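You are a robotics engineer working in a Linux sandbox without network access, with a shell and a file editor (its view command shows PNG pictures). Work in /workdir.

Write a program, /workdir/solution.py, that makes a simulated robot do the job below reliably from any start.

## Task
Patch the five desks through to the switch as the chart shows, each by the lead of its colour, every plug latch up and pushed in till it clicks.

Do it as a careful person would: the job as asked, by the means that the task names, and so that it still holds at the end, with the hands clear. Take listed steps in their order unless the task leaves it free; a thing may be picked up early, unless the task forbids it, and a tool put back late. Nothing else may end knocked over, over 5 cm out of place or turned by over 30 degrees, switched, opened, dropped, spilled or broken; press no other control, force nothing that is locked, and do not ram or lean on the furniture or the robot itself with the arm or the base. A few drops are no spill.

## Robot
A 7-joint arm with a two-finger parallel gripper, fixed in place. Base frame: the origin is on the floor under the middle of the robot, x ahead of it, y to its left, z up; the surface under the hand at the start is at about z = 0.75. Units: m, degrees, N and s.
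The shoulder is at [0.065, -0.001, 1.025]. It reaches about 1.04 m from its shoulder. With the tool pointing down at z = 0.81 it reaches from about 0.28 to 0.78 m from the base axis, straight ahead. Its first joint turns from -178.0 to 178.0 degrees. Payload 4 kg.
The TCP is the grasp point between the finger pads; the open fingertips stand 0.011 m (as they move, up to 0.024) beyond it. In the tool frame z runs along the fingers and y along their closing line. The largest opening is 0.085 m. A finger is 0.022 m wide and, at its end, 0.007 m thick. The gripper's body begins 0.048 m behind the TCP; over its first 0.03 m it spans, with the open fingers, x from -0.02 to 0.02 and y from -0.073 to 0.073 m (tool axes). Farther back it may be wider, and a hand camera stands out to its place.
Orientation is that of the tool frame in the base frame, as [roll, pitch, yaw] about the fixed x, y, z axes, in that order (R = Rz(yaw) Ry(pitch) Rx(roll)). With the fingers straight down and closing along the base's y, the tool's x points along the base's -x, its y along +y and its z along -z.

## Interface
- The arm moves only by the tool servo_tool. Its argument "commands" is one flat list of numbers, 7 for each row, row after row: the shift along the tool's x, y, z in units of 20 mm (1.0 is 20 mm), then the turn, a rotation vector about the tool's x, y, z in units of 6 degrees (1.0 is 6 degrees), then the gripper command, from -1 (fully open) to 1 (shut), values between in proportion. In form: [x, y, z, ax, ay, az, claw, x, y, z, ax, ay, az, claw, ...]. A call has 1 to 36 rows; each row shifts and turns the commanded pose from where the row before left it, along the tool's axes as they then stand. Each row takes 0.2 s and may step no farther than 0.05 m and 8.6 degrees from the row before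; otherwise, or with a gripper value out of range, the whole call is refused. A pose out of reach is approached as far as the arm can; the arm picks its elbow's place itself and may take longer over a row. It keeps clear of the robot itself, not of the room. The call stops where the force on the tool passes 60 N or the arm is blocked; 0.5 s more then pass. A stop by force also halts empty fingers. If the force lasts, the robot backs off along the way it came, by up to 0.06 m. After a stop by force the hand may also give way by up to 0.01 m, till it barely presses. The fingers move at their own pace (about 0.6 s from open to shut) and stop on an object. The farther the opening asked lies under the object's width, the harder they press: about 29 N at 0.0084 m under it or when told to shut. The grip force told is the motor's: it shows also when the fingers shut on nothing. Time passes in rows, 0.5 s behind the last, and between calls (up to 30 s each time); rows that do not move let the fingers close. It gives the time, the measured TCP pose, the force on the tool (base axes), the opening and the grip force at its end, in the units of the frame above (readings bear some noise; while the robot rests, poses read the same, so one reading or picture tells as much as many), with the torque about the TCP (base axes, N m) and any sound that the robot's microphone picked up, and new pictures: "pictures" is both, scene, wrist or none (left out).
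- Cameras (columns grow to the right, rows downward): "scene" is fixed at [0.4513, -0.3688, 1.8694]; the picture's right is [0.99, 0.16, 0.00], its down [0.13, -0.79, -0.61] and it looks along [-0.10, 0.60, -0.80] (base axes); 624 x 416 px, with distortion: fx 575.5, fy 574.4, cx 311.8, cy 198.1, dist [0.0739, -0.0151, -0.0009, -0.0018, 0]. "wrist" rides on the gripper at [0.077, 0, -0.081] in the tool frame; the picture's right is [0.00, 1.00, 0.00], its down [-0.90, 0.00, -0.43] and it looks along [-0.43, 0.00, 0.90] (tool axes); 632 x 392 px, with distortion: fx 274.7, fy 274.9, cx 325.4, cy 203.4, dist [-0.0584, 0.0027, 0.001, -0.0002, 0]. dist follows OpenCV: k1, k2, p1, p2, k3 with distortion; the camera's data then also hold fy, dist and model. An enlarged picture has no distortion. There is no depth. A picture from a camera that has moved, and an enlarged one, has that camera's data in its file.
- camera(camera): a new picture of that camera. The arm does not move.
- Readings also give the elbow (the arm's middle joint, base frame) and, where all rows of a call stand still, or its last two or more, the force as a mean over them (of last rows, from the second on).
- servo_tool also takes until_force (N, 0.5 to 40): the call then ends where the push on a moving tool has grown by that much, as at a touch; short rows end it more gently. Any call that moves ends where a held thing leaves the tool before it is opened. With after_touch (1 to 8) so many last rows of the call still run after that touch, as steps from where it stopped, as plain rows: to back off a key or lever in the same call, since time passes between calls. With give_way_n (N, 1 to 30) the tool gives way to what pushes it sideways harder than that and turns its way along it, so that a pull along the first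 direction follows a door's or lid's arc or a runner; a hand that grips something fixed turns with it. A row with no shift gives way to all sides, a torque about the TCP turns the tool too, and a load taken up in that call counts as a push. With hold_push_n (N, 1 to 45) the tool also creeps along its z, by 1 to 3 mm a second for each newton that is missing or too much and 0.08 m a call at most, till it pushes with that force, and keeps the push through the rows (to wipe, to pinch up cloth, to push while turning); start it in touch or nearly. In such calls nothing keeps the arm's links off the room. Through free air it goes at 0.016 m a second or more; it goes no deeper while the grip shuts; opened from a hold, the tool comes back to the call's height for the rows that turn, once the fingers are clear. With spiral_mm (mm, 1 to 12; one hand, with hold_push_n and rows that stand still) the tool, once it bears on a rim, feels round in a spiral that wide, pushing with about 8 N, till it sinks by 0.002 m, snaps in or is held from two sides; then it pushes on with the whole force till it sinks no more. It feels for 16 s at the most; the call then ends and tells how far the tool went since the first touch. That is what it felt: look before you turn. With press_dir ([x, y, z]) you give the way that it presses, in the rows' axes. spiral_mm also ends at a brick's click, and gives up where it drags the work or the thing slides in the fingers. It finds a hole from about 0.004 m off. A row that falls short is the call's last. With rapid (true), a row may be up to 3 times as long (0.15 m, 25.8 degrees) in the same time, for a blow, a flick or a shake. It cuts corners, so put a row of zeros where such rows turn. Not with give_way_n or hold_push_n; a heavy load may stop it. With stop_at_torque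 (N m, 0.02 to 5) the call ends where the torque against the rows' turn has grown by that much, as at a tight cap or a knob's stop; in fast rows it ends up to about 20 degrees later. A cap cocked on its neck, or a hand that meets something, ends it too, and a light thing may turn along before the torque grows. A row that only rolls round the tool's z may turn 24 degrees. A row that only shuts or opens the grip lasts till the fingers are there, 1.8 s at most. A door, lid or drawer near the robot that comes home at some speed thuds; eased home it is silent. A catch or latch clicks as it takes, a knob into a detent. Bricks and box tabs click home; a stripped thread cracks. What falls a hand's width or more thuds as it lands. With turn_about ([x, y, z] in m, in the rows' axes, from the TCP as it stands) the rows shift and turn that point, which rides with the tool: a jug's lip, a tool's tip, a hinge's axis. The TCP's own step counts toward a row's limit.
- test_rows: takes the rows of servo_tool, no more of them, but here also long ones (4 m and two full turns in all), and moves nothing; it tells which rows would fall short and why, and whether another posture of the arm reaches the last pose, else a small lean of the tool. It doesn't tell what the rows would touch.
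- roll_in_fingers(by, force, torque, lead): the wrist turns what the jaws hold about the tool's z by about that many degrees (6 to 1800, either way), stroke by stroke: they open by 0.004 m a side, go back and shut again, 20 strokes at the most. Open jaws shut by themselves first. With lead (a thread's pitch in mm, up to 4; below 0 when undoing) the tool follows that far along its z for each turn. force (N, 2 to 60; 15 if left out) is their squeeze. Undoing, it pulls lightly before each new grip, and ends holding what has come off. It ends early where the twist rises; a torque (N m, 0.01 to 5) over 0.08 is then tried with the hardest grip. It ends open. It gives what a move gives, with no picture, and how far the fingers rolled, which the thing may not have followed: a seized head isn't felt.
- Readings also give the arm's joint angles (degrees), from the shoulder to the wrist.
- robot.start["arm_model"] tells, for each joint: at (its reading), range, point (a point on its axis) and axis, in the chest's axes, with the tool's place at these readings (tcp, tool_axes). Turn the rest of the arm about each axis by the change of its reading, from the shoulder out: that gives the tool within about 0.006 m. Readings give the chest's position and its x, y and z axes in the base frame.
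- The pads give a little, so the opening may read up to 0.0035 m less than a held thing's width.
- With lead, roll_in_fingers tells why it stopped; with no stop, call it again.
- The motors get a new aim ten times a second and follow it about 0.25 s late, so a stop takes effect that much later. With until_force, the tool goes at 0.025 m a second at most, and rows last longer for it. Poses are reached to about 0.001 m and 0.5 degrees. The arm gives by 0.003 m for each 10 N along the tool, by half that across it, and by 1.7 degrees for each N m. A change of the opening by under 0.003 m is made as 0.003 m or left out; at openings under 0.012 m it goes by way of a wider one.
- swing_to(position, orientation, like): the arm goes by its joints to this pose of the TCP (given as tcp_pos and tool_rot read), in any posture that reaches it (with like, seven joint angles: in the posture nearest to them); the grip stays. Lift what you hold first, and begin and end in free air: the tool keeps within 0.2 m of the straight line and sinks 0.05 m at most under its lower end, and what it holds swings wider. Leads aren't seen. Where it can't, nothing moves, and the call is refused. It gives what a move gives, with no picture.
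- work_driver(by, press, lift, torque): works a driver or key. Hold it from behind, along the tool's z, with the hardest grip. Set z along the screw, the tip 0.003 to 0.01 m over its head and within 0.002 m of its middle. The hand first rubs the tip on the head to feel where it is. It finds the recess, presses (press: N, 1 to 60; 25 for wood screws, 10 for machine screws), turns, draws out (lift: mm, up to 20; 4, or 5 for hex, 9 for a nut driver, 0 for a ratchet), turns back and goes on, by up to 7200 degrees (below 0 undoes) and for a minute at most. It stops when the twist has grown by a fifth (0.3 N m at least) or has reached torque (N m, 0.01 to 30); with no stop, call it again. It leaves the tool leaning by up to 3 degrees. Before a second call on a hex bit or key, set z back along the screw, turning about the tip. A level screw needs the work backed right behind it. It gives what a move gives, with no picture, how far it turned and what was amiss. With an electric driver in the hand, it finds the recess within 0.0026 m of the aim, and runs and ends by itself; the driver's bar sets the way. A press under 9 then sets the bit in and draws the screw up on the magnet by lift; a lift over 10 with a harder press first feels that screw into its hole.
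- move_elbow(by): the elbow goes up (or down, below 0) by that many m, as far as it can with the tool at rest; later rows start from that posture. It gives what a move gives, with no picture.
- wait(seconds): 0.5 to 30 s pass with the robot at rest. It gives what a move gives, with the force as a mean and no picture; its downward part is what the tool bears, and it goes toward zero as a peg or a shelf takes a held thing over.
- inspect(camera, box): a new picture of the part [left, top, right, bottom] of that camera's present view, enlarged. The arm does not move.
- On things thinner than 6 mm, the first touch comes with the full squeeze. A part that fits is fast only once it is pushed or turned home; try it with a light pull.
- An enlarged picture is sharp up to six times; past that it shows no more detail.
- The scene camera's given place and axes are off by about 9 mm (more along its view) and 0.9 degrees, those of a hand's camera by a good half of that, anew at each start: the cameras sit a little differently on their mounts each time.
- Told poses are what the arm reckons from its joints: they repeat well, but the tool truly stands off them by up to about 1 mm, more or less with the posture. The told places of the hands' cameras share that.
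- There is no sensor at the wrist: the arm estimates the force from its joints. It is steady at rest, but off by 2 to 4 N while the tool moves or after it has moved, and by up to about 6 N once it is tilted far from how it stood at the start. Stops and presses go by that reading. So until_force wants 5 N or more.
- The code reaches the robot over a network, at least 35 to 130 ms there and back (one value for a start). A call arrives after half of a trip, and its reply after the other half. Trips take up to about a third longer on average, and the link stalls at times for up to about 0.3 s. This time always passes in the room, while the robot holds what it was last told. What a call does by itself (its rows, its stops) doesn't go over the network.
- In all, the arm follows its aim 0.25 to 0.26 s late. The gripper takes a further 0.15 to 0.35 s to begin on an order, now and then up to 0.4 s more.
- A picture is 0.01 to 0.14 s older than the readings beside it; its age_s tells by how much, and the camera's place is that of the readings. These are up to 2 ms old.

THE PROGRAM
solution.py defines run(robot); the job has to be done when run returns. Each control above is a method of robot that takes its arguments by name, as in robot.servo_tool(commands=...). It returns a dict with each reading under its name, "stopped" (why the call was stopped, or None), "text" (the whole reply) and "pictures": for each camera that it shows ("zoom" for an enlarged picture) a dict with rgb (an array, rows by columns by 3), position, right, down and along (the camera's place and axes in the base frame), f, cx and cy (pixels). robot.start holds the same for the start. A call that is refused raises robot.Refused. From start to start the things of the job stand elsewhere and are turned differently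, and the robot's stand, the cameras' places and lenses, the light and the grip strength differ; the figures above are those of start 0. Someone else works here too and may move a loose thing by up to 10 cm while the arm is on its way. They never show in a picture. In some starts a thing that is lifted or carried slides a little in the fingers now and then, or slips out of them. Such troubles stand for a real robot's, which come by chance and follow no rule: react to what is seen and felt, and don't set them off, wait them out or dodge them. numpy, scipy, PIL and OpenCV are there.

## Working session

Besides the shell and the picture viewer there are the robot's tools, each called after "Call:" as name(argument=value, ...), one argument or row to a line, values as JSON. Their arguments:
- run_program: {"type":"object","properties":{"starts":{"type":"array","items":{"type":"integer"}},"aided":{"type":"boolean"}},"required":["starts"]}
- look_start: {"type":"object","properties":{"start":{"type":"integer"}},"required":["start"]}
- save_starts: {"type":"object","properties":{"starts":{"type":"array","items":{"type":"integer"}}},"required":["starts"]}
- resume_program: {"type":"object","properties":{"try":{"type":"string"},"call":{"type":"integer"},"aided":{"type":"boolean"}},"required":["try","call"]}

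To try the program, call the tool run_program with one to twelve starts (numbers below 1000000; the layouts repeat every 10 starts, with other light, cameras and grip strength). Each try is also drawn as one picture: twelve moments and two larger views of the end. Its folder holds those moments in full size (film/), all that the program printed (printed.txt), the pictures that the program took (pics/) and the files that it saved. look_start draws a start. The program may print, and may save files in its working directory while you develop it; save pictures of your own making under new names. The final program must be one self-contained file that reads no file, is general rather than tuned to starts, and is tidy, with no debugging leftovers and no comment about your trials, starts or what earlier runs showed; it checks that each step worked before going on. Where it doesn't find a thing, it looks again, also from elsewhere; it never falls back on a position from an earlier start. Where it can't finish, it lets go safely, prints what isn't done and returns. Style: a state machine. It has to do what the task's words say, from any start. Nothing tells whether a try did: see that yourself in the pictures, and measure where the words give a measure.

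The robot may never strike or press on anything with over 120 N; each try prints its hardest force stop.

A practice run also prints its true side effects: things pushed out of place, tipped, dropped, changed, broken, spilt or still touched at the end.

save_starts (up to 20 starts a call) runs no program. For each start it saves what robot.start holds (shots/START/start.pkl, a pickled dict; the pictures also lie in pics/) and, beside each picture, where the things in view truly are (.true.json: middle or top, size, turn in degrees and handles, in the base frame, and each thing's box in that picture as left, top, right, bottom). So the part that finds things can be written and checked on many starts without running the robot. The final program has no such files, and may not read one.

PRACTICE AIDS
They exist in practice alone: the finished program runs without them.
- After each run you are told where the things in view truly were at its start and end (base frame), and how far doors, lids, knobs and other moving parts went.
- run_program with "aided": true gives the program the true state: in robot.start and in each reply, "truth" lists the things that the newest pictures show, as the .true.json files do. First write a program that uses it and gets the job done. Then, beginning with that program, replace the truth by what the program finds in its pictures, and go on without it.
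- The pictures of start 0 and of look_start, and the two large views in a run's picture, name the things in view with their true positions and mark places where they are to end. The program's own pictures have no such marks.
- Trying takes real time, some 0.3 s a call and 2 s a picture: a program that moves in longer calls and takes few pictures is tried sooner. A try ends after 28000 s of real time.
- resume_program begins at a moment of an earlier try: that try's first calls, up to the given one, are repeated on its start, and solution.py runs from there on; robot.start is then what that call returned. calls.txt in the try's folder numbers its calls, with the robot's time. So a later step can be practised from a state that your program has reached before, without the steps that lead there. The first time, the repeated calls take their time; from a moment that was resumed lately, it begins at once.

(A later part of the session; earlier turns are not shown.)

```bash
cd /workdir && cat src/f_plug.py src/g_grasp.py
```

```text
BARE, HIDDEN = -1, -2
LINK = 4 * MM


class Palette:
    """Tells the leads apart by the hues that the chart gives them."""

    def __init__(self, white, hues):
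        self.white, self.hues = white, np.array(hues)

    def classify(self, view):
        """For each pixel the lead that it shows, or BARE."""
        hue, saturation, chroma = colour_of(cv2.GaussianBlur(view.rgb, (0, 0), 0.7), self.white)
        off = np.abs(wrap(hue[..., None] - self.hues))
        lead = off.argmin(2)
        # Green is the palest lead, and shadows tend to blue.
        least = np.where(np.abs(self.hues - 140) < 40, 0.2, 0.3)[lead]
        vivid = (off.min(2) < 30) & (saturation > least) & (chroma > 0.07)
        leads = np.full(lead.shape, BARE, np.int16)
        for k in range(len(self.hues)):
            own = np.where(vivid & (lead == k), chroma, 0)
            leads[own > 0.48 * cv2.dilate(own, np.ones((7, 7)))] = k
        return leads


def paint_hull(image, pixels, value):
    hull = cv2.convexHull(np.clip(pixels, -5000, 5000).round().astype(np.int32))
    cv2.fillConvexPoly(image, hull, value)


def block(middle, axes, low, high):
    """The eight corners of a cuboid that is given in local coordinates."""
    return middle + np.array([[x, y, z] for x in (low[0], high[0]) for y in (low[1], high[1])
                              for z in (low[2], high[2])]) @ axes.T


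def patch(xs, ys):
    """A level grid of points, given in millimetres."""
    return np.stack(np.meshgrid(xs, ys, [0.0], indexing="ij"), -1).reshape(-1, 3) * MM


@dataclass(eq=False)
class Plug:
    lead: int
    pos: np.ndarray
    axes: np.ndarray
    score: float = 0.0
    cable: np.ndarray = None
    unseen: float = 0.0

    @property
    def heading(self):
        return bearing(self.axes[:, 0])

    def at(self, x, y=0.0, z=0.0):
        return self.pos + self.axes @ [x, y, z]

    def hull(self, margin=0.0):
        return block(self.pos, self.axes, np.array([TAIL, -BOOT[1], -BOOT[2]]) - margin,
                     np.array([NOSE[0], BOOT[1], BOOT[2]]) + margin)


class Plan:
    """The table from above: which lead lies where."""

    def __init__(self, views, palette, bench, seated, middle, axes, reach, cell):
        self.bench, self.seated = bench, seated
        self.middle, self.axes, self.cell = bench.above(middle, 7 * MM), axes, cell
        xs, ys = (np.arange(-r, r, cell) for r in reach)
        self.corner = np.array([xs[0], ys[0]])
        points = grid(self.middle, axes[:, 0], xs, axes[:, 1], ys)
        self.leads = np.full(points.shape[:2], HIDDEN, np.int16)
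        for view in views:
            leads = palette.classify(view)
            for solid in [box.corners() for box in bench.boxes] + [plug.hull(1.5 * MM) for plug in seated]:
                paint_hull(leads, view.project(solid), HIDDEN)
            pixels = view.project(points).astype(np.float32)
            seen = cv2.remap(leads, pixels[..., 0], pixels[..., 1], cv2.INTER_NEAREST, borderValue=HIDDEN)
            self.leads = np.where(self.leads == HIDDEN, seen, self.leads)
        behind = (points - bench.middle) @ bench.axes[:, 0] > BOX_DEPTH
        self.leads[behind] = self.leads[[0, -1]] = self.leads[:, [0, -1]] = HIDDEN
        # Where two colours meet, they blend into specks of a third.
        self.solid = np.where(self.leads >= 0, BARE, self.leads)
        for lead in range(LEADS):
            parts, _ = ndimage.label(self.leads == lead)
            self.solid[(parts > 0) & (np.bincount(parts.ravel())[parts] * cell ** 2 > 50 * MM ** 2)] = lead

    def cells(self, points):
        return ((np.asarray(points) - self.middle) @ self.axes[:, :2] - self.corner) / self.cell

    def points(self, rows_and_columns):
        return self.middle + (self.corner + rows_and_columns[..., ::-1] * self.cell) @ self.axes[:, :2].T

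    def lookup(self, points, image=None):
        image = self.leads if image is None else image
        column, row = np.moveaxis(np.round(self.cells(points)).astype(int), -1, 0)
        return image[np.clip(row, 0, image.shape[0] - 1), np.clip(column, 0, image.shape[1] - 1)]

    def mask(self, chosen, blur):
        return cv2.GaussianBlur(np.float32(chosen), (0, 0), blur / self.cell)

    def search(self, lead):
        """The plugs of one lead: a coloured boot, its tail behind, and no colour beside or ahead."""
        def share(xs, ys, image):
            return np.array([self.lookup(spots[:, None] + patch(xs, ys) @ level_axes(heading).T, image).mean(1)
                             for heading in headings])

        own = self.mask(self.leads == lead, 0.9 * MM)
        maybe = own + 0.5 * self.mask((self.leads != lead) & (self.leads >= 0), 0.9 * MM)
        size, stride = round(11 * MM / self.cell), round(1.5 * MM / self.cell)
        likely = (cv2.blur(maybe, (size, size)) > 0.62) & (cv2.blur(own, (2 * size, 2 * size)) > 0.2)
        spots, headings = self.points(np.argwhere(likely[::stride, ::stride]) * stride), np.arange(0, 360, 5)
        if not len(spots):
            return []
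        flanks = np.sort([0.5 * share((-9, -3, 3, 9), [side * 10], own) + 0.3 * share((-19, -23), [side * 6.5], own)
                          for side in (1, -1)], axis=0)
        scores = (share(range(-10, 11, 4), (-5.5, -2, 2, 5.5), maybe) + 0.4 * share(range(-30, -13, 3), (-1, 1), maybe)
                  - 0.5 * share((15.5, 19, 23, 27), (-4, 0, 4), own) - 0.8 * flanks[0] - 0.2 * flanks[1]) / 1.4
        plugs = []
        while scores.max() > 0.58:
            turn, spot = np.unravel_index(scores.argmax(), scores.shape)
            plugs.append(Plug(lead, spots[spot] - UP * MM, level_axes(headings[turn]), scores.max()))
            local = (spots - spots[spot]) @ plugs[-1].axes
            scores[:, (np.abs(local[:, 0]) < 24 * MM) & (np.abs(local[:, 1]) < 10 * MM)] = 0
        return plugs

    def trace(self, lead, start, heading=None):
        """The course of a cable from a point on it, followed under others, up to a boot or as far as it shows."""
        own, filled = self.mask(self.leads == lead, 1.5 * MM), self.mask(self.leads != BARE, 1.5 * MM)
        gain = 1.3 * np.clip(2 * own - 0.6, 0, 1) + 1.1 * filled - 1.3
        boots = ndimage.distance_transform_edt(ndimage.distance_transform_edt(own > 0.5) * self.cell < 6.2 * MM) * self.cell < 5 * MM
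        start, turns = np.append(start[:2], self.middle[2]), np.radians([-24, -13, -6, 0, 6, 13, 24])
        if heading is None:
            paths, angles = np.tile(start, (18, 1, 1)), np.radians(np.arange(0, 360, 20))
        else:
            paths = (start + np.outer(np.arange(-3, 4) * MM, level_axes(heading)[:, 1]))[:, None]
            angles = np.full(len(paths), math.radians(heading))
        scores, in_boot, best_score, best = np.zeros(len(paths)), np.zeros(len(paths)), 0, paths[3]
        for n in range(round(1.08 * CABLE_LENGTH / LINK)):
            parent = np.repeat(np.arange(len(paths)), len(turns))
            turn = np.tile(turns, len(paths))
            angles = angles[parent] + turn
            ends = paths[parent, -1] + LINK * np.column_stack([np.cos(angles), np.sin(angles), 0 * angles])
            in_boot = in_boot[parent] + ((in_boot[parent] > 0) | self.lookup(ends, boots) & (n > 6))
            scores = scores[parent] + self.lookup(ends, gain) - np.where(in_boot, 30, 3) * turn ** 2 - 100 * (in_boot > 6)
            order = np.argsort(-scores)
            kinds = np.column_stack([ends[order, :2] / (2 * MM), angles[order] / 0.2]).round()
            keep = order[np.sort(np.unique(kinds, axis=0, return_index=True)[1])[:120]]
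            paths = np.concatenate([paths[parent[keep]], ends[keep, None]], 1)
            angles, scores, in_boot = angles[keep], scores[keep], in_boot[keep]
            if scores[0] > best_score:
                best_score, best = scores[0], paths[0]
            if scores[0] < best_score - 25:
                break
            if n > 12:
                column, row = self.cells(paths[0, -12]).round().astype(int)
                spent = gain[max(row - 3, 0):max(row + 4, 0), max(column - 3, 0):max(column + 4, 0)]
                spent[:] = np.minimum(spent, -0.2)
        return best

    def whole_course(self, lead):
        """The course of a cable, traced both ways from its longest piece."""
        parts, count = ndimage.label(self.leads == lead)
        if not count:
            return []
        windows = ndimage.find_objects(parts)
        cells = np.argwhere(parts == 1 + max(range(count), key=lambda k: sum(side.stop - side.start for side in windows[k])))
        half = self.trace(lead, self.points(cells[len(cells) // 2]))
        return half if len(half) < 13 else np.vstack([half[:-10:-1], self.trace(lead, half[-10], bearing(half[-13] - half[-9]))])

    def loose_plugs(self, lead):
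        """The free ends of a lead, each with the course of its cable.  An end that doesn't look
        like a plug, as under other cables or over the table's edge, has the score zero."""
        def end_of(course, unseen):
            way = unit(course[-6] - course[-11])
            near = [p for p in plugs if np.linalg.norm(p.pos[:2] - course[-2, :2]) < 25 * MM and p.axes[:, 0] @ way > 0.5
                    and np.linalg.norm(course[-20:] - p.at(TAIL), axis=1).min() < 6 * MM]
            plug = near[0] if near else Plug(lead, self.bench.above(course[-3], BOOT[2]), level_axes(bearing(way)))
            tail = np.linalg.norm(course[-20:] - plug.at(TAIL), axis=1)[::-1].argmin()
            return Plug(lead, plug.pos, plug.axes, plug.score, course[::-1][tail:], 0 if near else max(unseen, 0))

        plugs = self.search(lead)
        ends = [plug for plug in self.seated if plug.lead == lead]
        seated = len(ends)
        for plug in plugs:
            if plug.score > 0.74 and len(ends) < 2:
                plug.cable = self.trace(lead, plug.at(TAIL), plug.heading + 180)
                if len(plug.cable) > 12 or plug.score > 0.85:
                    ends.append(plug)
        if len(ends) < 2:
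            course = self.trace(lead, ends[0].at(TAIL), ends[0].heading + 180) if ends else []
            whole = self.whole_course(lead) if len(course) * LINK < 0.85 * CABLE_LENGTH else []
            if len(whole) > len(course) + 10:
                backward = ends and np.linalg.norm(whole[-1] - ends[0].pos) < np.linalg.norm(whole[0] - ends[0].pos)
                course = whole[::-1] if backward else whole
            if len(course) > 24:
                unseen = (CABLE_LENGTH - len(course) * LINK) / (2 - len(ends))
                ends += [end_of(way, unseen) for way in (course, course[::-1])[:2 - len(ends)]]
        return ends[seated:]

    def on_top(self, plug, length=CABLE_LENGTH):
        """The leads whose colour shows on the plug or on that length of its cable, and HIDDEN if part of it can't be seen."""
        cable = plug.cable[:round(length / LINK) + 1]
        points = cable[:-1, None] + np.diff(cable, axis=0)[:, None] * np.arange(0, 1, MM / LINK)[:, None]
        leads = self.lookup(np.vstack([points.reshape(-1, 3), plug.pos + patch(range(-22, 31), [0]) @ plug.axes.T]), self.solid)
        return {lead for lead in (HIDDEN, *range(LEADS)) if lead != plug.lead and (leads == lead).sum() > 2}

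    def touching(self, lead):
        near = cv2.dilate(np.uint8(self.solid == lead), np.ones((round(9 * MM / self.cell),) * 2))
        return set(np.unique(self.solid[near > 0]).tolist())


def boot_shapes():
    """Points on the skin of the boot, of its tail and of the first bit of cable: three convex parts."""
    radius = 1.5 * MM
    ball = np.array([unit(np.array(v) - 1.0) for v in np.ndindex(3, 3, 3) if v != (1, 1, 1)]) * radius
    boot = (block(np.zeros(3), np.eye(3), radius - BOOT, BOOT - radius)[:, None] + ball).reshape(-1, 3)
    turn = np.linspace(0, 2 * np.pi, 16, endpoint=False)

    def ring(x, r):
        return np.column_stack([np.full(16, x), r * np.cos(turn), r * np.sin(turn)])

    return [boot, np.vstack([ring(-BOOT[0], 4.8 * MM), ring(TAIL, 3.2 * MM)]),
            np.vstack([ring(TAIL, 2.3 * MM), ring(TAIL - 12 * MM, 2.3 * MM)])]


BOOT_SHAPES = boot_shapes()


def outside(pixels, shape):
    """How far the pixels lie outside the convex hull of the shape; below zero inside."""
    hull = shape[cv2.convexHull(shape.astype(np.float32), returnPoints=False)[:, 0]]
    edge = np.roll(hull, -1, 0) - hull
    normal = edge[:, ::-1] * [1, -1] / np.linalg.norm(edge, axis=1, keepdims=True)
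    return (pixels @ normal.T - (hull * normal).sum(1)).max(1)


def fit_plug(view, leads, guess, spread, reach=2.5 * MM, nose=None, start=None):
    """Fits the plug's outline to that of its colour in the picture.  `spread` is how far the guess
    may be off (three shifts, three turns, in its own axes); `nose` may give the pixel of the middle
    of its tip's upper edge.  The score is the share of the boot's outline that the picture bears out."""
    def posed(x):
        return Plug(guess.lead, guess.at(*x[:3]), guess.axes @ Rotation.from_rotvec(x[3:6]).as_matrix())

    def distances(x, pixels):
        plug = posed(x)
        return np.min([outside(pixels, view.project(plug.pos + s @ plug.axes.T)) for s in BOOT_SHAPES], 0) * pixel + x[6]

    def residuals(x, pixels, limit):
        misses = np.tanh(distances(x, pixels) / limit) * limit / (0.2 * MM) * math.sqrt(pixel / (8 * MM))
        parts = [misses, x[:6] / spread, [x[6] / (0.3 * MM)]]
        if nose is not None:
            parts.append((view.project(posed(x).at(NOSE[0], 0, NOSE[2])) - nose) * pixel / (0.07 * MM))
        return np.concatenate(parts)

    own = np.uint8(leads == guess.lead)
    outlines, _ = cv2.findContours(cv2.morphologyEx(own, cv2.MORPH_CLOSE, np.ones((3, 3))), cv2.RETR_LIST, cv2.CHAIN_APPROX_NONE)
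    if not outlines:
        return Plug(guess.lead, guess.pos, guess.axes)
    rim = np.concatenate(outlines)[:, 0]
    foreign = cv2.dilate(np.uint8((leads >= 0) & (leads != guess.lead)), np.ones((5, 5)))
    rim = rim[(foreign[rim[:, 1], rim[:, 0]] == 0) & (rim > 0).all(1) & (rim < np.array(own.shape[::-1]) - 1).all(1)].astype(float)
    pixel = (guess.pos - view.pos) @ view.axes[:, 2] / view.f
    x = np.zeros(7)
    if start is not None:
        x[:6] = *((start.pos - guess.pos) @ guess.axes), *Rotation.from_matrix(guess.axes.T @ start.axes).as_rotvec()
    for limit in (reach, reach / 2, 0.6 * MM):
        near = rim[np.abs(distances(x, rim)) < 1.5 * limit]
        x = least_squares(residuals, x, args=(near, limit), x_scale=[MM, MM, MM, 0.05, 0.05, 0.05, MM], max_nfev=12).x
    plug = posed(x)
    outline = cv2.convexHull(view.project(plug.pos + BOOT_SHAPES[0] @ plug.axes.T).astype(np.float32))
    on_boot = np.abs(outside(rim, outline[:, 0].astype(float)) * pixel + x[6]) < 0.5 * MM
    plug.score = on_boot.sum() / cv2.arcLength(outline, True)
    return plug


def latch_notch(view, leads, plug):
    """How deep the grey latch reaches into the boot's colour, seen from above."""
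    xs, ys = np.arange(6, 16, 0.1) * MM, np.array([-4.5, -4, -3.5, -1, 0, 1, 3.5, 4, 4.5]) * MM
    own = view.sample(grid(plug.at(0, 0, BOOT[2]), plug.axes[:, 0], xs, plug.axes[:, 1], ys), np.float32(leads == plug.lead))
    front = np.array([xs[np.nonzero(row > 0.5)[0][-1]] if row.max() > 0.5 else xs[0] for row in own])
    left, middle, right = np.median(front.reshape(3, 3), 1)
    return min(left, right) - middle


def nose_tip(view, plug):
    """The middle of the tip's upper edge in the picture, where it stands out against a dark box."""
    grey = view.rgb.mean(2)
    top, (ahead, left, _) = plug.at(0, 0, NOSE[2]), plug.axes.T
    steps, inside = np.arange(-3.5, 3.5, 0.05) * MM, np.arange(-4.5, 4.6, 0.5) * MM
    profile = view.sample(grid(top, ahead, NOSE[0] + steps, left, inside), grey).mean(0)
    if profile[:20].mean() < 1.4 * profile.min():
        return None
    tip = NOSE[0] + edge_between(ndimage.gaussian_filter1d(profile, 2), steps)
    steps, inside = np.arange(-1.2, 1.2, 0.03) * MM, tip - np.arange(1, 4, 0.25) * MM
    corners = []
    for side in (left, -left):
        profile = view.sample(grid(top, side, NOSE[1] + steps, ahead, inside), grey).mean(0)
        corners.append(top + ahead * tip + side * (NOSE[1] + edge_between(ndimage.gaussian_filter1d(profile, 2), steps)))
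    return view.project(np.mean(corners, 0))


def locate_jack(view, box, index):
    """The middle of the jack's opening in this picture, or None if it isn't there to be seen."""
    def pattern(y, z):
        frame = (np.abs(y) < FRAME_SIZE[0] / 2) & (np.abs(z + JACK_HEIGHT - FRAME_HEIGHT) < FRAME_SIZE[1] / 2)
        opening = (np.abs(y) < 6.55 * MM) & (np.abs(z) < 4.55 * MM)
        notch = (np.abs(y) < 2.85 * MM) & (np.abs(z - 6.6 * MM) < 1.3 * MM)
        return cv2.GaussianBlur(np.float32(frame & ~opening & ~notch), (0, 0), 1.5)

    cell, play = 0.1 * MM, 40
    ys, zs = np.arange(-75 - play, 76 + play) * cell, np.arange(-20 - play, 119 + play) * cell
    seen = view.sample(grid(box.port(index), box.axes[:, 1], ys, UP, zs), np.log(view.rgb.mean(2) + 8))
    likeness = cv2.matchTemplate(seen, pattern(*np.meshgrid(ys[play:-play], zs[play:-play])), cv2.TM_CCOEFF_NORMED)
    _, best, _, (column, row) = cv2.minMaxLoc(likeness)
    return box.port(index) + (box.axes[:, 1] * (column - play) + UP * (row - play)) * cell if best > 0.6 else None


@dataclass
class Grasp:
    """The tool's pose with the open fingertips on the table.  They come down `run_up` behind it
    and slide forward, which sweeps other cables off the plug."""
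    pos: np.ndarray
    axes: np.ndarray
    heading: float
    gap: float
    run_up: float = 0.0

    @property
    def landing(self):
        return self.pos - level_axes(self.heading)[:, 0] * self.run_up


def rolled_axes(heading, lean, roll):
    return Rotation.from_rotvec(level_axes(heading)[:, 0] * math.radians(roll)).as_matrix() @ tool_axes(heading, lean)


def grasp_at(bench, point, heading, gap, lean=0.0, roll=0.0, run_up=0.0):
    axes = rolled_axes(heading, lean, roll)
    tips = bench.above(point, np.abs(axes[2, :2]) @ [11 * MM, gap / 2 + 7 * MM])
    return Grasp(tips - axes[:, 2] * TIP, axes, heading, gap, run_up)


def hand_is_clear(plan, pos, axes, gap, margin=2 * MM):
    """Whether the hand can come straight down to this pose past the boxes and the seated plugs."""
    heights = np.arange(0, 80, 3) * MM
    out, half = gap / 2 + np.interp(heights, *HAND.T), np.where(heights < 37 * MM, 11 * MM, 14 * MM)
    points = pos + np.vstack([np.column_stack([x * half, y * out, TIP - heights])
                              for x in (-1, 0, 1) for y in (-1, -0.5, 0, 0.5, 1)]) @ axes.T
    low = points[points[:, 2] < plan.bench.table + BOX_HEIGHT + margin]
    if any((box.distance(low) < margin).any() for box in plan.bench.boxes):
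        return False
    for plug in plan.seated:
        x, y, z = ((low - plug.pos) @ plug.axes).T
        if ((x > TAIL - 8 * MM) & (np.abs(y) < BOOT[1] + margin) & (z < BOOT[2] + margin)).any():
            return False
    return True


def can_reach(point, heading):
    """Whether the hand can hover over this point of the table with that heading."""
    hover = np.append(point[:2], TABLE_Z + HOVER)
    return abs(wrap(heading - bearing(point - SHOULDER))) < 152 and 0.28 < stretch(hover) < 0.72


def clutter(plan, plugs):
    """The plan's obstacles: 1 for a cable, 4 for a plug."""
    image = np.float32(plan.leads >= 0)
    for plug in plugs:
        paint_hull(image, plan.cells(plug.hull()), 4)
    return image


def clutter_around(plan, plug, others, length):
    """The obstacles that stay when the plug is moved with that length of its cable."""
    moved = np.zeros(plan.leads.shape, np.uint8)
    course = np.vstack([plug.at(NOSE[0]), plug.cable[:round(length / LINK)]])
    cv2.polylines(moved, [plan.cells(course).round().astype(np.int32)], False, 1, round(24 * MM / plan.cell))
    image = clutter(plan, others)
    return np.where(moved & (plan.leads == plug.lead) & (image < 4), 0, image)


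def under_fingers(plan, image, grasp, start, end):
    """The image under the fingertips while they slide from `start` to `end`, behind the grasp."""
    out = np.arange(-1, 10, 1.5) + grasp.gap / 2 / MM
    points = patch(np.arange(-start / MM - 12, 12.1 - end / MM, 2), [*out, *-out])
    return plan.lookup(grasp.pos + grasp.axes[:, 2] * TIP + points @ level_axes(grasp.heading).T, image)


def is_covered(plan, plug):
    leads = plan.lookup(plug.pos + patch(range(-20, 31), (-3, 0, 3)) @ plug.axes.T)
    return ((leads >= 0) & (leads != plug.lead)).sum() > 5


def plan_grasp(plan, plug, others, lean):
    """The plainest way to take the plug by its boot with the camera behind it, or None."""
    if not can_reach(plug.pos, plug.heading):
        return None
    image = clutter(plan, others)
    paint_hull(image, plan.cells(plug.hull(1.5 * MM)), 0)
    covered = is_covered(plan, plug)
    best_cost, best = math.inf, None
    for roll, gap, back, run_up in product((0, 8, -8, 13, -13), (22, 19), (2, 7, 11, -4), range(0, 49, 6)):
        cost = roll ** 2 / 32 + (22 - gap) / 4 + max(back, -3 * back) / 6 + run_up / 15 + (run_up > 0)
        if cost >= best_cost:
            continue
        grasp = grasp_at(plan.bench, plug.at(-back * MM), plug.heading, gap * MM, lean, roll, run_up * MM)
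        landing = under_fingers(plan, image, grasp, grasp.run_up, grasp.run_up)
        if landing.mean() > 0.01:
            if covered or run_up or roll or landing.max() > 1:
                continue
            cost += 2
        if under_fingers(plan, image, grasp, grasp.run_up, 0).max() > 1:
            cost += 3
        if cost < best_cost and all(hand_is_clear(plan, pos, grasp.axes, grasp.gap) and plan.bench.to_edge(pos) > 0
                                    for pos in (grasp.pos, grasp.landing)):
            best_cost, best = cost, grasp
    return best


def crowding(plan, image, pos, heading):
    """How poor a place this is for a plug that is to be picked up."""
    bench, axes = plan.bench, level_axes(heading)
    near = plan.lookup(pos + patch(range(-36, 37, 3), range(-27, 28, 3)) @ axes.T, image).mean()
    wide = plan.lookup(pos + patch(range(-54, 55, 6), range(-48, 49, 6)) @ axes.T, image).mean()
    ahead, left, _ = (pos - bench.middle) @ bench.axes
    astray = max(0, 85 * MM - bench.room(pos)) + max(0, ahead + 60 * MM) + 3 * max(0, 50 * MM - bench.to_edge(pos), abs(left) - 0.4)
    grasp = grasp_at(bench, pos, heading, OPEN)
    awkward = not (can_reach(pos, heading - 15) and can_reach(pos, heading + 15) and hand_is_clear(plan, grasp.pos, grasp.axes, OPEN, 12 * MM))
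    return 30 * near + 15 * wide + astray / (15 * MM) + 4 * awkward


def plan_tow(plan, plug, others, skip=0):
    """A grasp on the plug's cable, and points and headings for the hand that bring the plug into
    the open.  None if the cable has no free stretch."""
    bench, image = plan.bench, clutter(plan, others)
    best_cost, best = math.inf, None
    for k in range(3 + skip, min(len(plug.cable) - 3, round(0.6 * CABLE_LENGTH / LINK)), 2):
        length = k * LINK
        if length / (60 * MM) + 1 > best_cost:
            break
        spot, heading = plug.cable[k], bearing(plug.cable[k - 2] - plug.cable[k + 2])
        grasp = grasp_at(bench, spot, heading if can_reach(spot, heading) else heading + 180, 17 * MM)
        if (under_fingers(plan, image, grasp, 2 * MM, -2 * MM).mean() > 0.01 or bench.to_edge(spot) < 15 * MM
                or not can_reach(spot, grasp.heading) or not hand_is_clear(plan, grasp.pos, grasp.axes, grasp.gap, 3 * MM)):
            continue
        liftable = plug.score and length < 90 * MM and not plan.on_top(plug, length + 30 * MM)
        around = clutter_around(plan, plug, others, length + (0.03 if liftable else 0.1))
        cost, path = (plan_swing if liftable else plan_pull)(plan, plug, around, grasp, length, best_cost - length / (60 * MM))
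        if path:
            best_cost, best = cost + length / (60 * MM), (grasp, path)
    return best


def may_tow(plan, plug, grasp, length, hand, turn):
    """Whether the hand may go there with the cable, held that far from the plug."""
    def strain(point):
        ahead, left, _ = (point - bench.middle) @ bench.axes
        taut = [np.linalg.norm(point - seated.at(TAIL)) + length + plug.unseen + 50 * MM - CABLE_LENGTH
                for seated in plan.seated if seated.lead == plug.lead]
        return np.array([55 * MM - bench.to_edge(point), abs(left) - 0.56, *taut])

    bench = plan.bench
    return ((strain(hand) <= np.maximum(strain(grasp.pos), 0)).all() and can_reach(hand, grasp.heading + turn)
            and hand_is_clear(plan, hand, tool_axes(grasp.heading + turn), grasp.gap, 3 * MM))


def plan_pull(plan, plug, around, grasp, length, best_cost):
    """The cheapest straight pull that trails the plug into the open, and its cost."""
    rod, best = (plug.pos - grasp.pos)[:2], None
    reach, k = np.linalg.norm(rod) + plug.unseen, round(length / LINK)
    for angle in range(-100, 101, 20):
        way, path = level_axes(bearing(plug.cable[k + 2] - plug.cable[k - 2]) + angle)[:, 0], []
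        trailer, turn = grasp.pos[:2] + unit(rod) * reach, 0
        for n in range(1, 31):
            hand, cost = grasp.pos + way * n * 10 * MM, n / 10 + abs(angle) / 150
            trailer = hand[:2] + unit(trailer - hand[:2]) * reach
            turn += np.clip(wrap(bearing(trailer - hand[:2]) - bearing(rod) - turn), -7, 7)
            if cost > best_cost or not may_tow(plan, plug, grasp, length, hand, turn):
                break
            path.append((hand + UP * 18 * MM, grasp.heading + turn))
            if n >= 4 and n % 2 == 0:
                trailing = plug.heading if reach > 0.15 else bearing(rod)
                cost += crowding(plan, around, plan.bench.above(trailer, BOOT[2]), trailing + turn)
                if cost < best_cost:
                    best_cost, best = cost, [(grasp.pos + UP * 18 * MM, grasp.heading), path[-1]]
    return best_cost, best


def plan_swing(plan, plug, around, grasp, length, best_cost):
    """The cheapest way to lift the plug by a short bit of its cable and lay it in the open, and its cost."""
    rod, best = (plug.pos - grasp.pos) * [1, 1, 0], None
    for shift, turn in product(patch(range(-144, 145, 18), range(-144, 145, 18)), (0, 25, -25, 50, -50)):
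        cost = np.linalg.norm(shift) / (70 * MM) + abs(turn) / 50
        hand, swung = grasp.pos + shift, level_axes(turn) @ rod
        if cost > best_cost or np.linalg.norm(shift + swung - rod) < 30 * MM:
            continue
        cost += crowding(plan, around, plan.bench.above(hand + swung, BOOT[2]), plug.heading + turn)
        if cost < best_cost and may_tow(plan, plug, grasp, length, hand, turn):
            lift, heading = UP * (length + 45 * MM), grasp.heading + turn
            best_cost, best = cost, [(grasp.pos + lift, grasp.heading), (hand + lift + unit(swung) * length / 2, heading),
                                     (hand + UP * 18 * MM, heading)]
    return best_cost, best


def finished_course(bench, seats):
    """Roughly where a lead comes to lie once both its plugs are in: a V that points at the robot."""
    tails = np.array([bench.above(seat.at(TAIL), BOOT[2]) for seat in seats])
    sag = 0.92 * math.sqrt(max(CABLE_LENGTH ** 2 - np.sum((tails[0] - tails[1]) ** 2), 0)) / 2
    knees, tip = tails - bench.axes[:, 0] * 0.2 * sag, tails.mean(0) - bench.axes[:, 0] * sag
    return np.vstack([np.linspace(a, b, 20) for tail, knee in zip(tails, knees) for a, b in ((tail, knee), (knee, tip))])


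def hindrance(plan, seats, later):
    """How much it gets in the way of the plugs `later` that another lead is in its seats."""
    course = finished_course(plan.bench, seats)
    overhangs = any(plan.bench.to_edge(plug.cable).min(initial=1) < 0 for plug in later)
    cost = 0
    for plug in later:
        cost += 2 * any(np.linalg.norm((plug.pos - seat.at(TAIL))[:2]) < 60 * MM for seat in seats)
        cost += (3 if overhangs else 1) * (np.linalg.norm(course - plug.pos, axis=1).min() < 28 * MM)
    return cost


def winding(plug):
    """Above zero if the plug's cable turns to the plug's right, as that of a pair's left plug does."""
    ways = np.diff(plug.cable[::4], axis=0)
    return wrap(np.diff(np.degrees(np.arctan2(ways[:, 1], ways[:, 0])))).sum()
```

```bash
cd /workdir && cat src/c_cam.py; cat dev/hook.py dev/trace.py dev/x4.py dev/b.sh; ls runs | tail -30
```

```text
class View:
    """An undistorted picture with its camera; `mount` corrects the camera's told place."""

    def __init__(self, picture, mount):
        self.picture = picture
        self.rgb = np.asarray(picture["rgb"], np.float32)
        told = np.column_stack([picture["right"], picture["down"], picture["along"]])
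        self.told = np.array(picture["position"], float), told
        self.f, self.centre = picture["f"], np.array([picture["cx"], picture["cy"]])
        self.remount(mount)

    def remount(self, mount):
        pos, axes = self.told
        self.pos, self.axes = pos + axes @ mount[:3], axes @ Rotation.from_rotvec(mount[3:]).as_matrix()

    def project(self, points):
        local = (np.asarray(points) - self.pos) @ self.axes
        return self.centre + self.f * local[..., :2] / np.maximum(local[..., 2:], 1e-3)

    def shows(self, points, margin=0):
        pixels = self.project(points)
        return ((pixels >= margin) & (pixels <= np.array(self.rgb.shape[1::-1]) - 1 - margin)).all(-1)

    def rays(self, pixels):
        flat = (np.asarray(pixels, float) - self.centre) / self.f
        return np.concatenate([flat, np.ones_like(flat[..., :1])], -1) @ self.axes.T

    def on_level(self, pixels, z):
        rays = self.rays(pixels)
        return self.pos + rays * (z - self.pos[2]) / np.minimum(rays[..., 2:], -1e-3)

    def sample(self, points, image=None):
        """The picture's values at a grid of points; zero where they lie outside it."""
        pixels = self.project(points).astype(np.float32)
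        return cv2.remap(self.rgb if image is None else image, pixels[..., 0], pixels[..., 1], cv2.INTER_LINEAR)


def grid(origin, across, xs, down, ys):
    return origin + np.asarray(xs)[None, :, None] * across + np.asarray(ys)[:, None, None] * down


class Eye:
    """The wrist camera."""

    def __init__(self, robot, arm):
        self.robot, self.arm = robot, arm
        self.mount = np.zeros(6)
        first = robot.start["pictures"]["wrist"]
        told = View(first, self.mount)
        self.offset, self.turn = arm.axes.T @ (told.pos - arm.pos), arm.axes.T @ told.axes
        self.f, self.centre, self.k1 = told.f, told.centre, first.get("dist", [0])[0]
        self.size = np.array(told.rgb.shape[1::-1])

    def shoot(self, points=None, margin=6):
        """A picture, enlarged to just hold the points."""
        corner, span = np.zeros(2), self.size
        if points is not None:
            pos, axes = self.arm.pos + self.arm.axes @ self.offset, self.arm.axes @ self.turn
            local = (np.reshape(points, (-1, 3)) - pos) @ axes - self.mount[:3]
            local = local @ Rotation.from_rotvec(self.mount[3:]).as_matrix()
            flat = np.clip(local[:, :2] / np.maximum(local[:, 2:], 1e-3), -1.4, 1.4)
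            pixels = self.centre + self.f * flat * (1 + self.k1 * (flat ** 2).sum(1, keepdims=True))
            low, high = pixels.min(0) - margin, pixels.max(0) + margin
            span = self.size * np.clip(((high - low) / self.size).max(), 1 / 6, 1)
            corner = np.clip((low + high - span) / 2, 0, self.size - span)
        reply = self.robot.inspect(camera="wrist", box=[int(v) for v in (*corner, *(corner + span))])
        return View(reply["pictures"]["zoom"], self.mount)

    def face(self, point, heading, lean, distance, slant=15.0):
        """Stands the camera `distance` from the point, seeing it `slant` degrees ahead of the fingers' line."""
        sight = tool_axes(heading, lean + slant)[:, 2]
        return self.arm.travel(point - sight * distance - tool_axes(heading, lean) @ self.offset, heading, lean)




# ---------------------------------------------------------------- development only
import pickle, time
_notes = None
def note(*w):
    global _notes
    if _notes is None: _notes = open('notes.txt', 'w')
    print(*w, file=_notes, flush=True)
class Spy:
    def __init__(s, robot):
        s._r = robot; s.start = robot.start; s.Refused = robot.Refused; s.n = 0; s.truth = robot.start.get('truth'); s.last = robot.start; s.tag=''; s.part = 0; s.log = open('log00.pkl', 'wb')
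    def __getattr__(s, name):
        def call(**k):
            rep = getattr(s._r, name)(**k); s.n += 1
            if 'tcp_pos' in rep: s.last = rep
            if rep.get('pictures') and 'truth' in rep: s.truth = rep['truth']
            if s.log.tell() > 25e6: s.part += 1; s.log = open(f'log{s.part:02d}.pkl', 'wb')
            pickle.dump((s.n, name, k, s.tag, {a: b for a, b in rep.items() if a != 'text'}), s.log); s.log.flush()
            if rep['stopped'] and 'as much as was asked' not in rep['stopped']: note(f'   [{s.n}] STOP', rep['stopped'][:110])
            if rep.get('heard') and rep['heard'] != 'snap': note(f'   [{s.n}] heard', rep['heard'], rep.get('contact_force'))
            if any(a.startswith('out of reach') for a in rep): note(f'   [{s.n}] SHORT', [str(b)[:90] for a, b in rep.items() if a.startswith('out of reach')])
            return rep
        return call
np.set_printoptions(precision=4, suppress=True, linewidth=200)
def _fmt(x):
    if isinstance(x, Plug):
        r = Rotation.from_matrix(x.axes).as_euler('ZYX', degrees=True)
        return f'P{x.lead}({x.pos[0]:.4f},{x.pos[1]:.4f},{x.pos[2]:.4f} y{r[0]:.1f} p{r[1]:.1f} r{r[2]:.1f} s{x.score:.2f})'
    if isinstance(x, Grasp): return f'G(gap{x.gap*1e3:.0f} roll{np.degrees(np.arcsin(x.axes[2,1])):.0f} run{x.run_up*1e3:.0f})'
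    if isinstance(x, tuple): return ' '.join(_fmt(y) for y in x)
    if isinstance(x, np.ndarray): return str(np.round(x, 1 if np.abs(x).max() > 0.9 else 4))
    if isinstance(x, (float, np.floating)): return f'{x:.4f}'
    return str(x).replace('\n', '')
class Dev(Job):
    def say(s, *w): note('   ', f'[{s.robot.n}]', *[_fmt(x) for x in w])
    def recover(s, state, trouble):
        import traceback; note('    EXC', traceback.format_exc().strip().split('\n')[-1]); open('exc.txt', 'a').write(traceback.format_exc())
        return Job.recover(s, state, trouble)
    def step(s, state):
        s.robot.tag = state.name
        pickle.dump((s.robot.n, state.name, {k: (dict(v.__dict__) if isinstance(v, Plug) else v) for k, v in s.__dict__.items() if k in ('plug', 'held', 'jack')},
                     [(k.lead, s.boxes.index(k.box), k.index, k.filled, k is getattr(s, 'socket', None)) for k in s.sockets]), s.states); s.states.flush()
        new = Job.step(s, state)
        if state is State.CHOOSE and new not in (State.CHECK, State.CHOOSE): note(f'[{s.robot.n}] t={s.robot.last["time_s"]:.0f}', new.name, s.socket.name, _fmt(s.plug))
        if state is State.READ and new is State.CHOOSE:
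            pickle.dump((s.eye.mount, [(b.foot, b.heading) for b in s.boxes], s.palette.white, s.palette.hues, s.bench.depth), open('cal.pkl', 'wb'))
        if state in (State.INSPECT, State.ALIGN) and s.robot.truth:
            ref = s.plug if state is State.INSPECT else s.in_hand()
            c = [t for t in s.robot.truth if 'plug' in t['name'] and t['name'].split()[0] == colour_name(s.palette.hues[ref.lead])]
            if c:
                t = min(c, key=lambda t: np.linalg.norm(t['centre'] - ref.pos))
                note('        truth-est', np.round((t['centre'] - ref.at(3.9e-3)) @ ref.axes * 1e3, 1), 'yaw', round(wrap(t['yaw'] + 90 - ref.heading), 1), 'tilt', t['tilt'], 'q', np.round(s.arm.joints).astype(int))
        if new.value != state.value + 1 and state not in (State.CHOOSE, State.TOW) and not (state is State.RELEASE and s.socket.filled) : note(f'    [{s.robot.n}] {state.name} -> {new.name}')
        return new
def run(robot):
    j = Dev(Spy(robot)); j.states = open('states.pkl', 'wb'); j.run(); note('time', j.robot.last['time_s'], 'calls', j.robot.n, 'rounds', j.rounds)
MAX_ROUNDS = 22
Dev.check = lambda s: State.RETIRE
#!/bin/bash
cd /workdir; python3 dev/brief.py "$@" | sed 's/\[STOP stopped in row [0-9]*: it sank[^]]*\]//g; s/([0-9.,-]*) //; s/G(22 r-\?0 u0) //; s/ |n0\.[0-9]* k/ k/;s/ p-\?[0-2]\.[0-9] x-\?0\.[0-9] z-\?0\.[0-9]//; s/ 24\.5\]/]/g; s/ g1[34]\.[0-9]//; s/\( S-\?[0-9.]*k[0-9.]*\((s[0-9.]*)\)\?\)\{3,\}/ CHECKS/' | cut -c1-${W:-170}
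015_start44
015_start45
015_start46
015_start47
015_start48
015_start49
016_start50
016_start51
016_start52
016_start53
016_start54
016_start55
016_start56
016_start57
016_start58
016_start59
016_start61
016_start62
017_start70
017_start71
017_start72
017_start73
017_start74
017_start75
017_start76
017_start77
017_start78
017_start79
017_start81
017_start82
```

```bash
cd /workdir && W=200 dev/b.sh 017_start82 017_start79 017_start78; cat dev/calls.py; cat dev/ov.py; ls runs/017_start82 runs/017_start82/film
```

```text
===== 017_start82
24 INS ora>012 -25 s0.93 k2.1 h-0 |a0.56 k1.3 m6 P17 P24! S-0.1k1.9
51 INS ora>6 -50 s0.92 k1.9 h-0 |a0.53 k1.2 m5 P17 P24! S0.3k1.9
81 INS yel>2 120 s0.91 k2.3 None >TOW tow [ -50.6 -281.7] PULL [-252.8 -503.3 42.5] -25 h-1 g4.0
99 INS red>009 -25 s0.94 k1.9 h-1 |a0.57 k1.1 m9 P17! S-0.2k2.0
126 INS gre>010 -65 s0.92 k1.7 None >TOW tow [-104. 177.8] PULL [-45.1 304.8 42.5] -2 h-0 g3.2
144 INS gre>010 -65 s0.85 ERR[11.7, -4.2, 12.4] y-1.0 t94 >CHOOSE
151 TOW gre>010 -65 s0.85 tow [-55.8 432.4] PULL [-259.2 516.1 42.5] 47 h-1 g4.0
166 INS gre>010 -5 s0.89 k2.0 G(22 r0 u12) h-0 |a0.69 k0.8 m7 P17! S-0.5k1.9
194 INS red>4 -35 s0.86 k1.9 cov h-0 LOW |a0.75 k1.3 m8 P17! S-0.1k2.0
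221 INS gre>3 140 s0.88 k2.2 ERR[0.7, -0.4, 1.9] y0.5 t92 h4 LOW |a0.56 p-9.3 x0.2 z1.0 k1.8 m12 P17! S-0.0k1.9
247 INS yel>2 50 s0.90 k1.6 h-1 |a0.57 k1.1 m0  sp9 P17! S-0.4k1.9
275 TOW blu>1 -50 s0.89 tow None
279 INS blu>008 145 s0.92 k1.9 h-0 |a0.62 k1.3 m7 P17! S-0.3k1.9
305 INS yel>007 95 s0.93 k2.0 cov G(22 r0 u24) h-0 LOW F[-1.1, -5.2, 1.0] |a0.15 p-1.2 x0.7 z3.1 k-2.1 NONOSE NOJACK ERR[17.5, 0.3, 12.0] y-1.7 t120 >SET_DO >LET_GO >CHOOSE
327 INS yel>007 110 s0.93 ERR[-20.6, 0.5, 30.4] y-13.0 t115 >CHOOSE
334 TOW yel>007 110 s0.92 tow [-108.4 97.7] PULL [-223.8 -40.5 42.5] -18 h1 g3.2 [STOP stopped in row 5: the force on the tool passed its limit at 72 N (the readings are fr] [STOP the force on the too
352 INS yel>007 110 s0.97 [STOP stopped in row 9: the arm was blocked; the commanded pose is now the measured one] k-3.3 ERR[-2.1, -1.2, 5.9] y-8.7 t99 h14 >CHOOSE [STOP stopped in row 4: the held thi
365 INS blu>1 40 s0.96 k1.9 h-0 LOW |a0.76 p6.4 x0.5 z1.0 k0.0 NOJACK m6 P17! S5.4k2.5(s0.52) [STOP stopped in row 9: the arm was blocked; the commanded pose is now the measured one] [STOP the arm was
393 TOW yel>007 115 s0.95 tow [-174.4 47.2] SWING [-149. 72.7 42.5] 0 h-0 g4.0 [STOP stopped in row 8: the force on the tool passed its limit at 62 N (the readings are fr] [heard pop [10.2, -2.1, -14.
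412 INS yel>007 115 s0.95 ERR[-8.0, 5.4, 3.4] y-77.0 t98 >CHOOSE [STOP stopped in row 12: the arm was blocked; the commanded pose is now the measured one] [STOP the arm was blocked; the commanded pose
421 TOW yel>007 120 s0.92 tow [-142.6 74.8] SWING [-168. 49.2 42.5] 0 h-0 g4.3 [STOP stopped in row 11: the force on the tool passed its limit at 62 N (the readings are f] [STOP the force on the tool 
439 INS yel>007 110 s0.97 k2.0 h-0 |a0.54 k0.5 NONOSE m-0  sp7 P17! S-0.4k1.7(s0.67) [time 875.0 calls 468 rounds 23]
===== 017_start79
28 INS red>009 -105 s0.88 k1.9 None >TOW tow [ -4.1 294.3] PULL [-205.3 425.1 42.5] 40 h-1 g3.9
46 INS red>009 -65 s0.87 k2.0 None >TOW tow [-183. 392.1] PULL [-242.7 518.7 42.5] -6 h-1 g3.9
63 INS ora>012 -85 s0.94 k2.0 h-1 |a0.55 k0.8 m9 P17! S0.1k2.1
90 INS ora>6 -90 s0.92 k1.9 ERR[1.5, -2.0, -0.7] y-0.2 t90 h-1 |a0.46 k1.1 m7 P17 P24! S0.1k2.2(s0.66)
120 INS yel>2 115 s0.95 k2.0 h-1 |a0.51 p-0.5 x-0.2 z-1.1 k0.9 m8 P17! S-0.6k1.9
146 INS yel>007 85 s0.95 k2.1 h-1 |a0.54 p-1.0 x-0.2 z-1.2 k0.8 m9 P17! S-0.3k1.7
175 INS gre>010 -85 s0.90 k2.1 h-1 |a0.71 p-0.8 x0.2 z-1.3 k1.1 m7 P17 P24 P31! S0.1k2.1
203 INS gre>3 -80 s0.92 k2.1 h-1 LOW |a0.77 k1.1 m6 P17! S-0.2k1.9
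229 INS red>009 -65 s0.84 k2.1 None ERR[1.9, -1.6, -0.8] y-0.1 t90 >TOW tow [-221.1 445.3] SWING [-257.1 427.3 42.5] 0 h-1 g3.9
248 INS red>009 -60 s0.89 k2.2 ERR[2.0, -1.3, -0.8] y-0.5 t90 h-1 |a0.63 k0.8 m6 P17 P24! S-0.1k2.2
276 INS red>4 20 s0.89 k1.5 h-1 [SHORT ['row 7 (row 7: joint 4 at its end (1 is at the shoulder); short by 0.02 m and 0.0 d] |a0.56 k1.1 m8 P17! S-0.2k2.0
305 INS blu>1 60 s0.74 k1.5 cov None ERR[-2.0, 0.8, -0.8] y0.1 t90 >TOW tow [-256.7 -131.3] PULL [-226.5 -268. 42.5] 34 h-1 g3.9
323 INS blu>1 40 s0.95 k-0.3 ERR[-2.7, 0.7, 2.1] y8.0 t88 h-1 g12.0 >TURN_O [heard thud, thud [-1.6, 0.3, -3.2]] >CHOOSE [SHORT ['row 1']] [time 705.3 calls 378 rounds 23]
===== 017_start78
28 INS yel>2 155 s0.94 k2.2 G(22 r-8 u0) h-1 |a0.66 p-1.1 x-0.2 z-1.3 k0.9 m1  sp8 P17! S-0.0k1.9
56 INS yel>007 100 s0.96 k2.0 h-0 |a0.59 k0.8 m8 P17! S-0.3k1.6
84 INS blu>1 120 s0.93 k1.6 h-0 |a0.62 k1.1 m6 P17! S-0.2k1.9
110 INS blu>008 125 s0.92 k1.7 h0 |a0.68 p-3.0 x-0.1 z-0.5 k0.8 m7 P17! S-0.1k1.6
139 INS gre>010 -70 s0.91 k1.9 h-0 |a0.75 k0.5 m6 P17! S0.3k2.0
165 INS red>009 -30 s0.91 k2.0 None >TOW tow [-53.8 167.2] PULL [-247.4 309.1 42.5] 35 h-0 g4.1
183 INS red>009 -10 s0.92 k1.8 G(19 r0 u0) h12 >CHOOSE
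194 TOW red>009 -10 s0.91 tow [-81.9 182.1] PULL [-145. 413.6 42.5] -20 h-0 g3.7
210 INS ora>012 5 s0.90 k1.7 h4 |a0.66 k0.7 m1  sp10 P17! S0.6k1.9
239 INS ora>6 -55 s0.92 k1.7 h-0 |a0.66 k0.9 m10 P17! S0.5k1.9
268 INS red>009 10 s0.72 k2.1 h-0 |a0.55 k0.9 m0  sp13 P17! S-0.0k1.7
296 INS red>4 5 s0.92 k1.9 cov G(22 r0 u12) h-0 LOW >PUT_BA >CHOOSE
315 TOW red>4 20 s0.92 tow [-219.8 197.6] PULL [-258.6 207.4 42.5] 3 h0 g4.1
331 INS gre>3 -10 s0.88 k1.8 h-0 LOW |a0.77 k0.7 m1  sp8 P17! S0.1k1.8
360 INS red>4 45 s0.97 k2.1 None >TOW tow [-183.9 35.6] PULL [-202. 214.7 42.5] -52 h-0 g4.1
378 INS red>4 0 s0.63 ERR[116.4, -26.9, 0.2] y-15.0 t90 >CHOOSE
385 TOW red>4 -20 s0.59 tow [-251.2 142.6] PULL [-261.6 342.3 42.5] -27 h-0 g3.1
400 INS red>4 -20 s0.96 k1.9 cov None >TOW tow [-192.2 125.1] PULL [-225.2 403.1 42.5] -21 h4 g0.0
414 INS red>4 -20 s0.95 k2.0 cov None >TOW tow [-189.7 129.8] PULL [-213.5 388.7 42.5] -20 h-0 g4.1
431 INS red>4 -30 s0.81 k1.7 cov h-0 LOW >PUT_BA >CHOOSE
451 INS red>4 -25 s0.96 k-1.2 ERR[1.0, -1.8, 1.2] y-92.8 t90 h13 >CHOOSE
461 TOW red>4 -25 s0.88 tow [-145.9 -117.7] SWING [-171.5 -92.4 42.5] 0 h-0 g7.1 [time 847.8 calls 475 rounds 23]
exec(open('/workdir/dev/lib.py').read())
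L=log(sys.argv[1]);a,b=int(sys.argv[2]),int(sys.argv[3]);m,B,pal=cal(sys.argv[1]);A=B[0].axes;mid=(B[0].foot+B[1].foot)/2
for n,name,k,tag,r in L:
    if a<=n<=b and 'tcp_pos' in r:
        print(n,tag,name,len(k.get('commands',[]))//7,{x:(np.round(y,2).tolist()) for x,y in k.items() if x!='commands'},'t',r['time_s'],np.round((r['tcp_pos']-mid)@A*1e3,1),r['tool_rot'],'F',np.round(r['contact_force']@A,1),'T',r['torque'],'gap',r['finger_gap'],r['grip_force'],'q',r['joint angles'],r.get('heard') or '',(r['stopped'] or '')[:60])
# montage of the overviews of a run (table plane rectified), or of given call numbers
exec(open('/workdir/dev/lib.py').read())
run=sys.argv[1];P=pics(run);m,B,pal=cal(run)
if len(sys.argv)>2 and sys.argv[2][0].isdigit():
    ns=[int(a) for a in sys.argv[2:]];sel=[p for p in P if p['n'] in ns];mont([tagged(bgr(p['pic']['rgb']),p['n']) for p in sel],min(3,len(sel)) if len(sel)!=4 else 2,*( (632,392) if len(sel) in(1,2,4) else (500,310)))
elif len(sys.argv)>2:
    sel=[p for p in P if p['tag']==sys.argv[2]];mont([tagged(bgr(p['pic']['rgb']),p['n']) for p in sel][:16],4,400,248)
else:
    sel=[p for p in P if p['tag'] in('CHOOSE','RETIRE','CHECK') and p['pic']['f']<300]
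    mid=(B[0].foot+B[1].foot)/2;A=B[0].axes
    g=grid(mid+UP*0.007,-A[:,1],np.arange(-0.4,0.4,0.001),-A[:,0],np.arange(-0.04,0.36,0.001))
    mont([tagged(bgr(View(p['pic'],m).sample(g)*1.2),p['n']) for p in sel][:18],3,560,280)
runs/017_start82:
cal.pkl
calls.txt
film
film.png
log00.pkl
log01.pkl
log02.pkl
log03.pkl
notes.txt
pics
printed.txt
solution.py
states.pkl

runs/017_start82/film:
00_0s.png
01_37s.png
02_73s.png
03_100s.png
04_152s.png
05_200s.png
06_286s.png
07_355s.png
08_498s.png
09_616s.png
10_808s.png
11_875s.png
```

```bash
cd /workdir && sed -n '/^\[305\]/,/^\[365\]/p' runs/017_start82/notes.txt | cut -c1-220; python3 dev/ov.py 017_start82 305 308 315 318 327 330
```

```text
[305] t=572 INSPECT yellow lead in 007 P0(0.4687,0.2338,0.7556 y95.0 p0.0 r0.0 s0.93)
    [307] near P0(0.4669,0.2338,0.7562 y97.1 p-0.5 r-0.3 s0.78) notch 0.0020 covered True G(gap22 roll0 run24)
        truth-est [ 0.2 -0.6  0.8] yaw -0.1 tilt 89 q [ 58  40  38  94 152 -57  84]
    [310] touched -0.0004
    [312] shut 0.0140 [0.0005 0.0001 0.0003]
    [314] pinned True
    [316] carried [-1.1 -5.2  1. ] 0.0140
    [317] align P0(0.3124,0.5583,0.7830 y44.8 p-1.2 r-0.1 s0.15) [ 0.7 -1.2  3.1] False False -0.0021
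        truth-est [17.5  0.3 12. ] yaw -1.7 tilt 120 q [ 86  60  46  68 138 -68   4]
    [317] ALIGN -> SET_DOWN
    [321] SET_DOWN -> LET_GO
    [322] LET_GO -> CHOOSE
    [327] order 0 1 [{1}, {0}, {3}, set(), set()]
[327] t=622 INSPECT yellow lead in 007 P0(0.2897,0.5439,0.7556 y110.0 p0.0 r0.0 s0.93)
        truth-est [-20.6   0.5  30.4] yaw -13.0 tilt 115 q [ 84  53  31  62 155 -71  63]
    [329] INSPECT -> CHOOSE
    [334] order 0 1 [{1}, {0}, {3}, set(), set()]
[334] t=629 TOW yellow lead in 007 P0(0.2912,0.5453,0.7556 y110.0 p0.0 r0.0 s0.92)
    [334] tow [-108.4   97.7   24.5] PULL [-223.8  -40.5   42.5] -18
    [341] touched 0.0013 shut 0.0032
   [347] STOP stopped in row 5: the force on the tool passed its limit at 72 N (the readings are from after the stop); the c
   [348] STOP the force on the tool passed its limit at 66 N (the readings are from after the stop); the commanded pose is n
   [349] STOP stopped in row 3: the force on the tool passed its limit at 65 N (the readings are from after the stop); the c
    [352] order 0 1 [{1}, {0}, {3}, set(), set()]
[352] t=660 INSPECT yellow lead in 007 P0(0.3445,0.3670,0.7556 y110.0 p0.0 r0.0 s0.97)
   [353] STOP stopped in row 9: the arm was blocked; the commanded pose is now the measured one
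    [354] near P0(0.3437,0.3721,0.7560 y110.7 p-0.4 r-2.1 s0.72) notch -0.0033 covered False G(gap22 roll0 run0)
        truth-est [-2.1 -1.2  5.9] yaw -8.7 tilt 99 q [ 70  37  29  94 161 -54  72]
    [358] touched 0.0137
    [358] GRIP -> CHOOSE
   [359] STOP stopped in row 4: the held thing left the tool; the commanded pose is now the measured one
   [360] STOP stopped in row 7: the force on the tool passed its limit at 66 N (the readings are from after the stop); the c
   [361] STOP the arm was blocked; the commanded pose is now the measured one
   [362] STOP stopped in row 5: the arm was blocked; the commanded pose is now the measured one
    [365] order 1 0 [{1}, {0}, {3}, set(), set()]
[365] t=680 INSPECT blue lead in 1 P1(0.3742,0.3344,0.7556 y40.0 p0.0 r0.0 s0.96)
```

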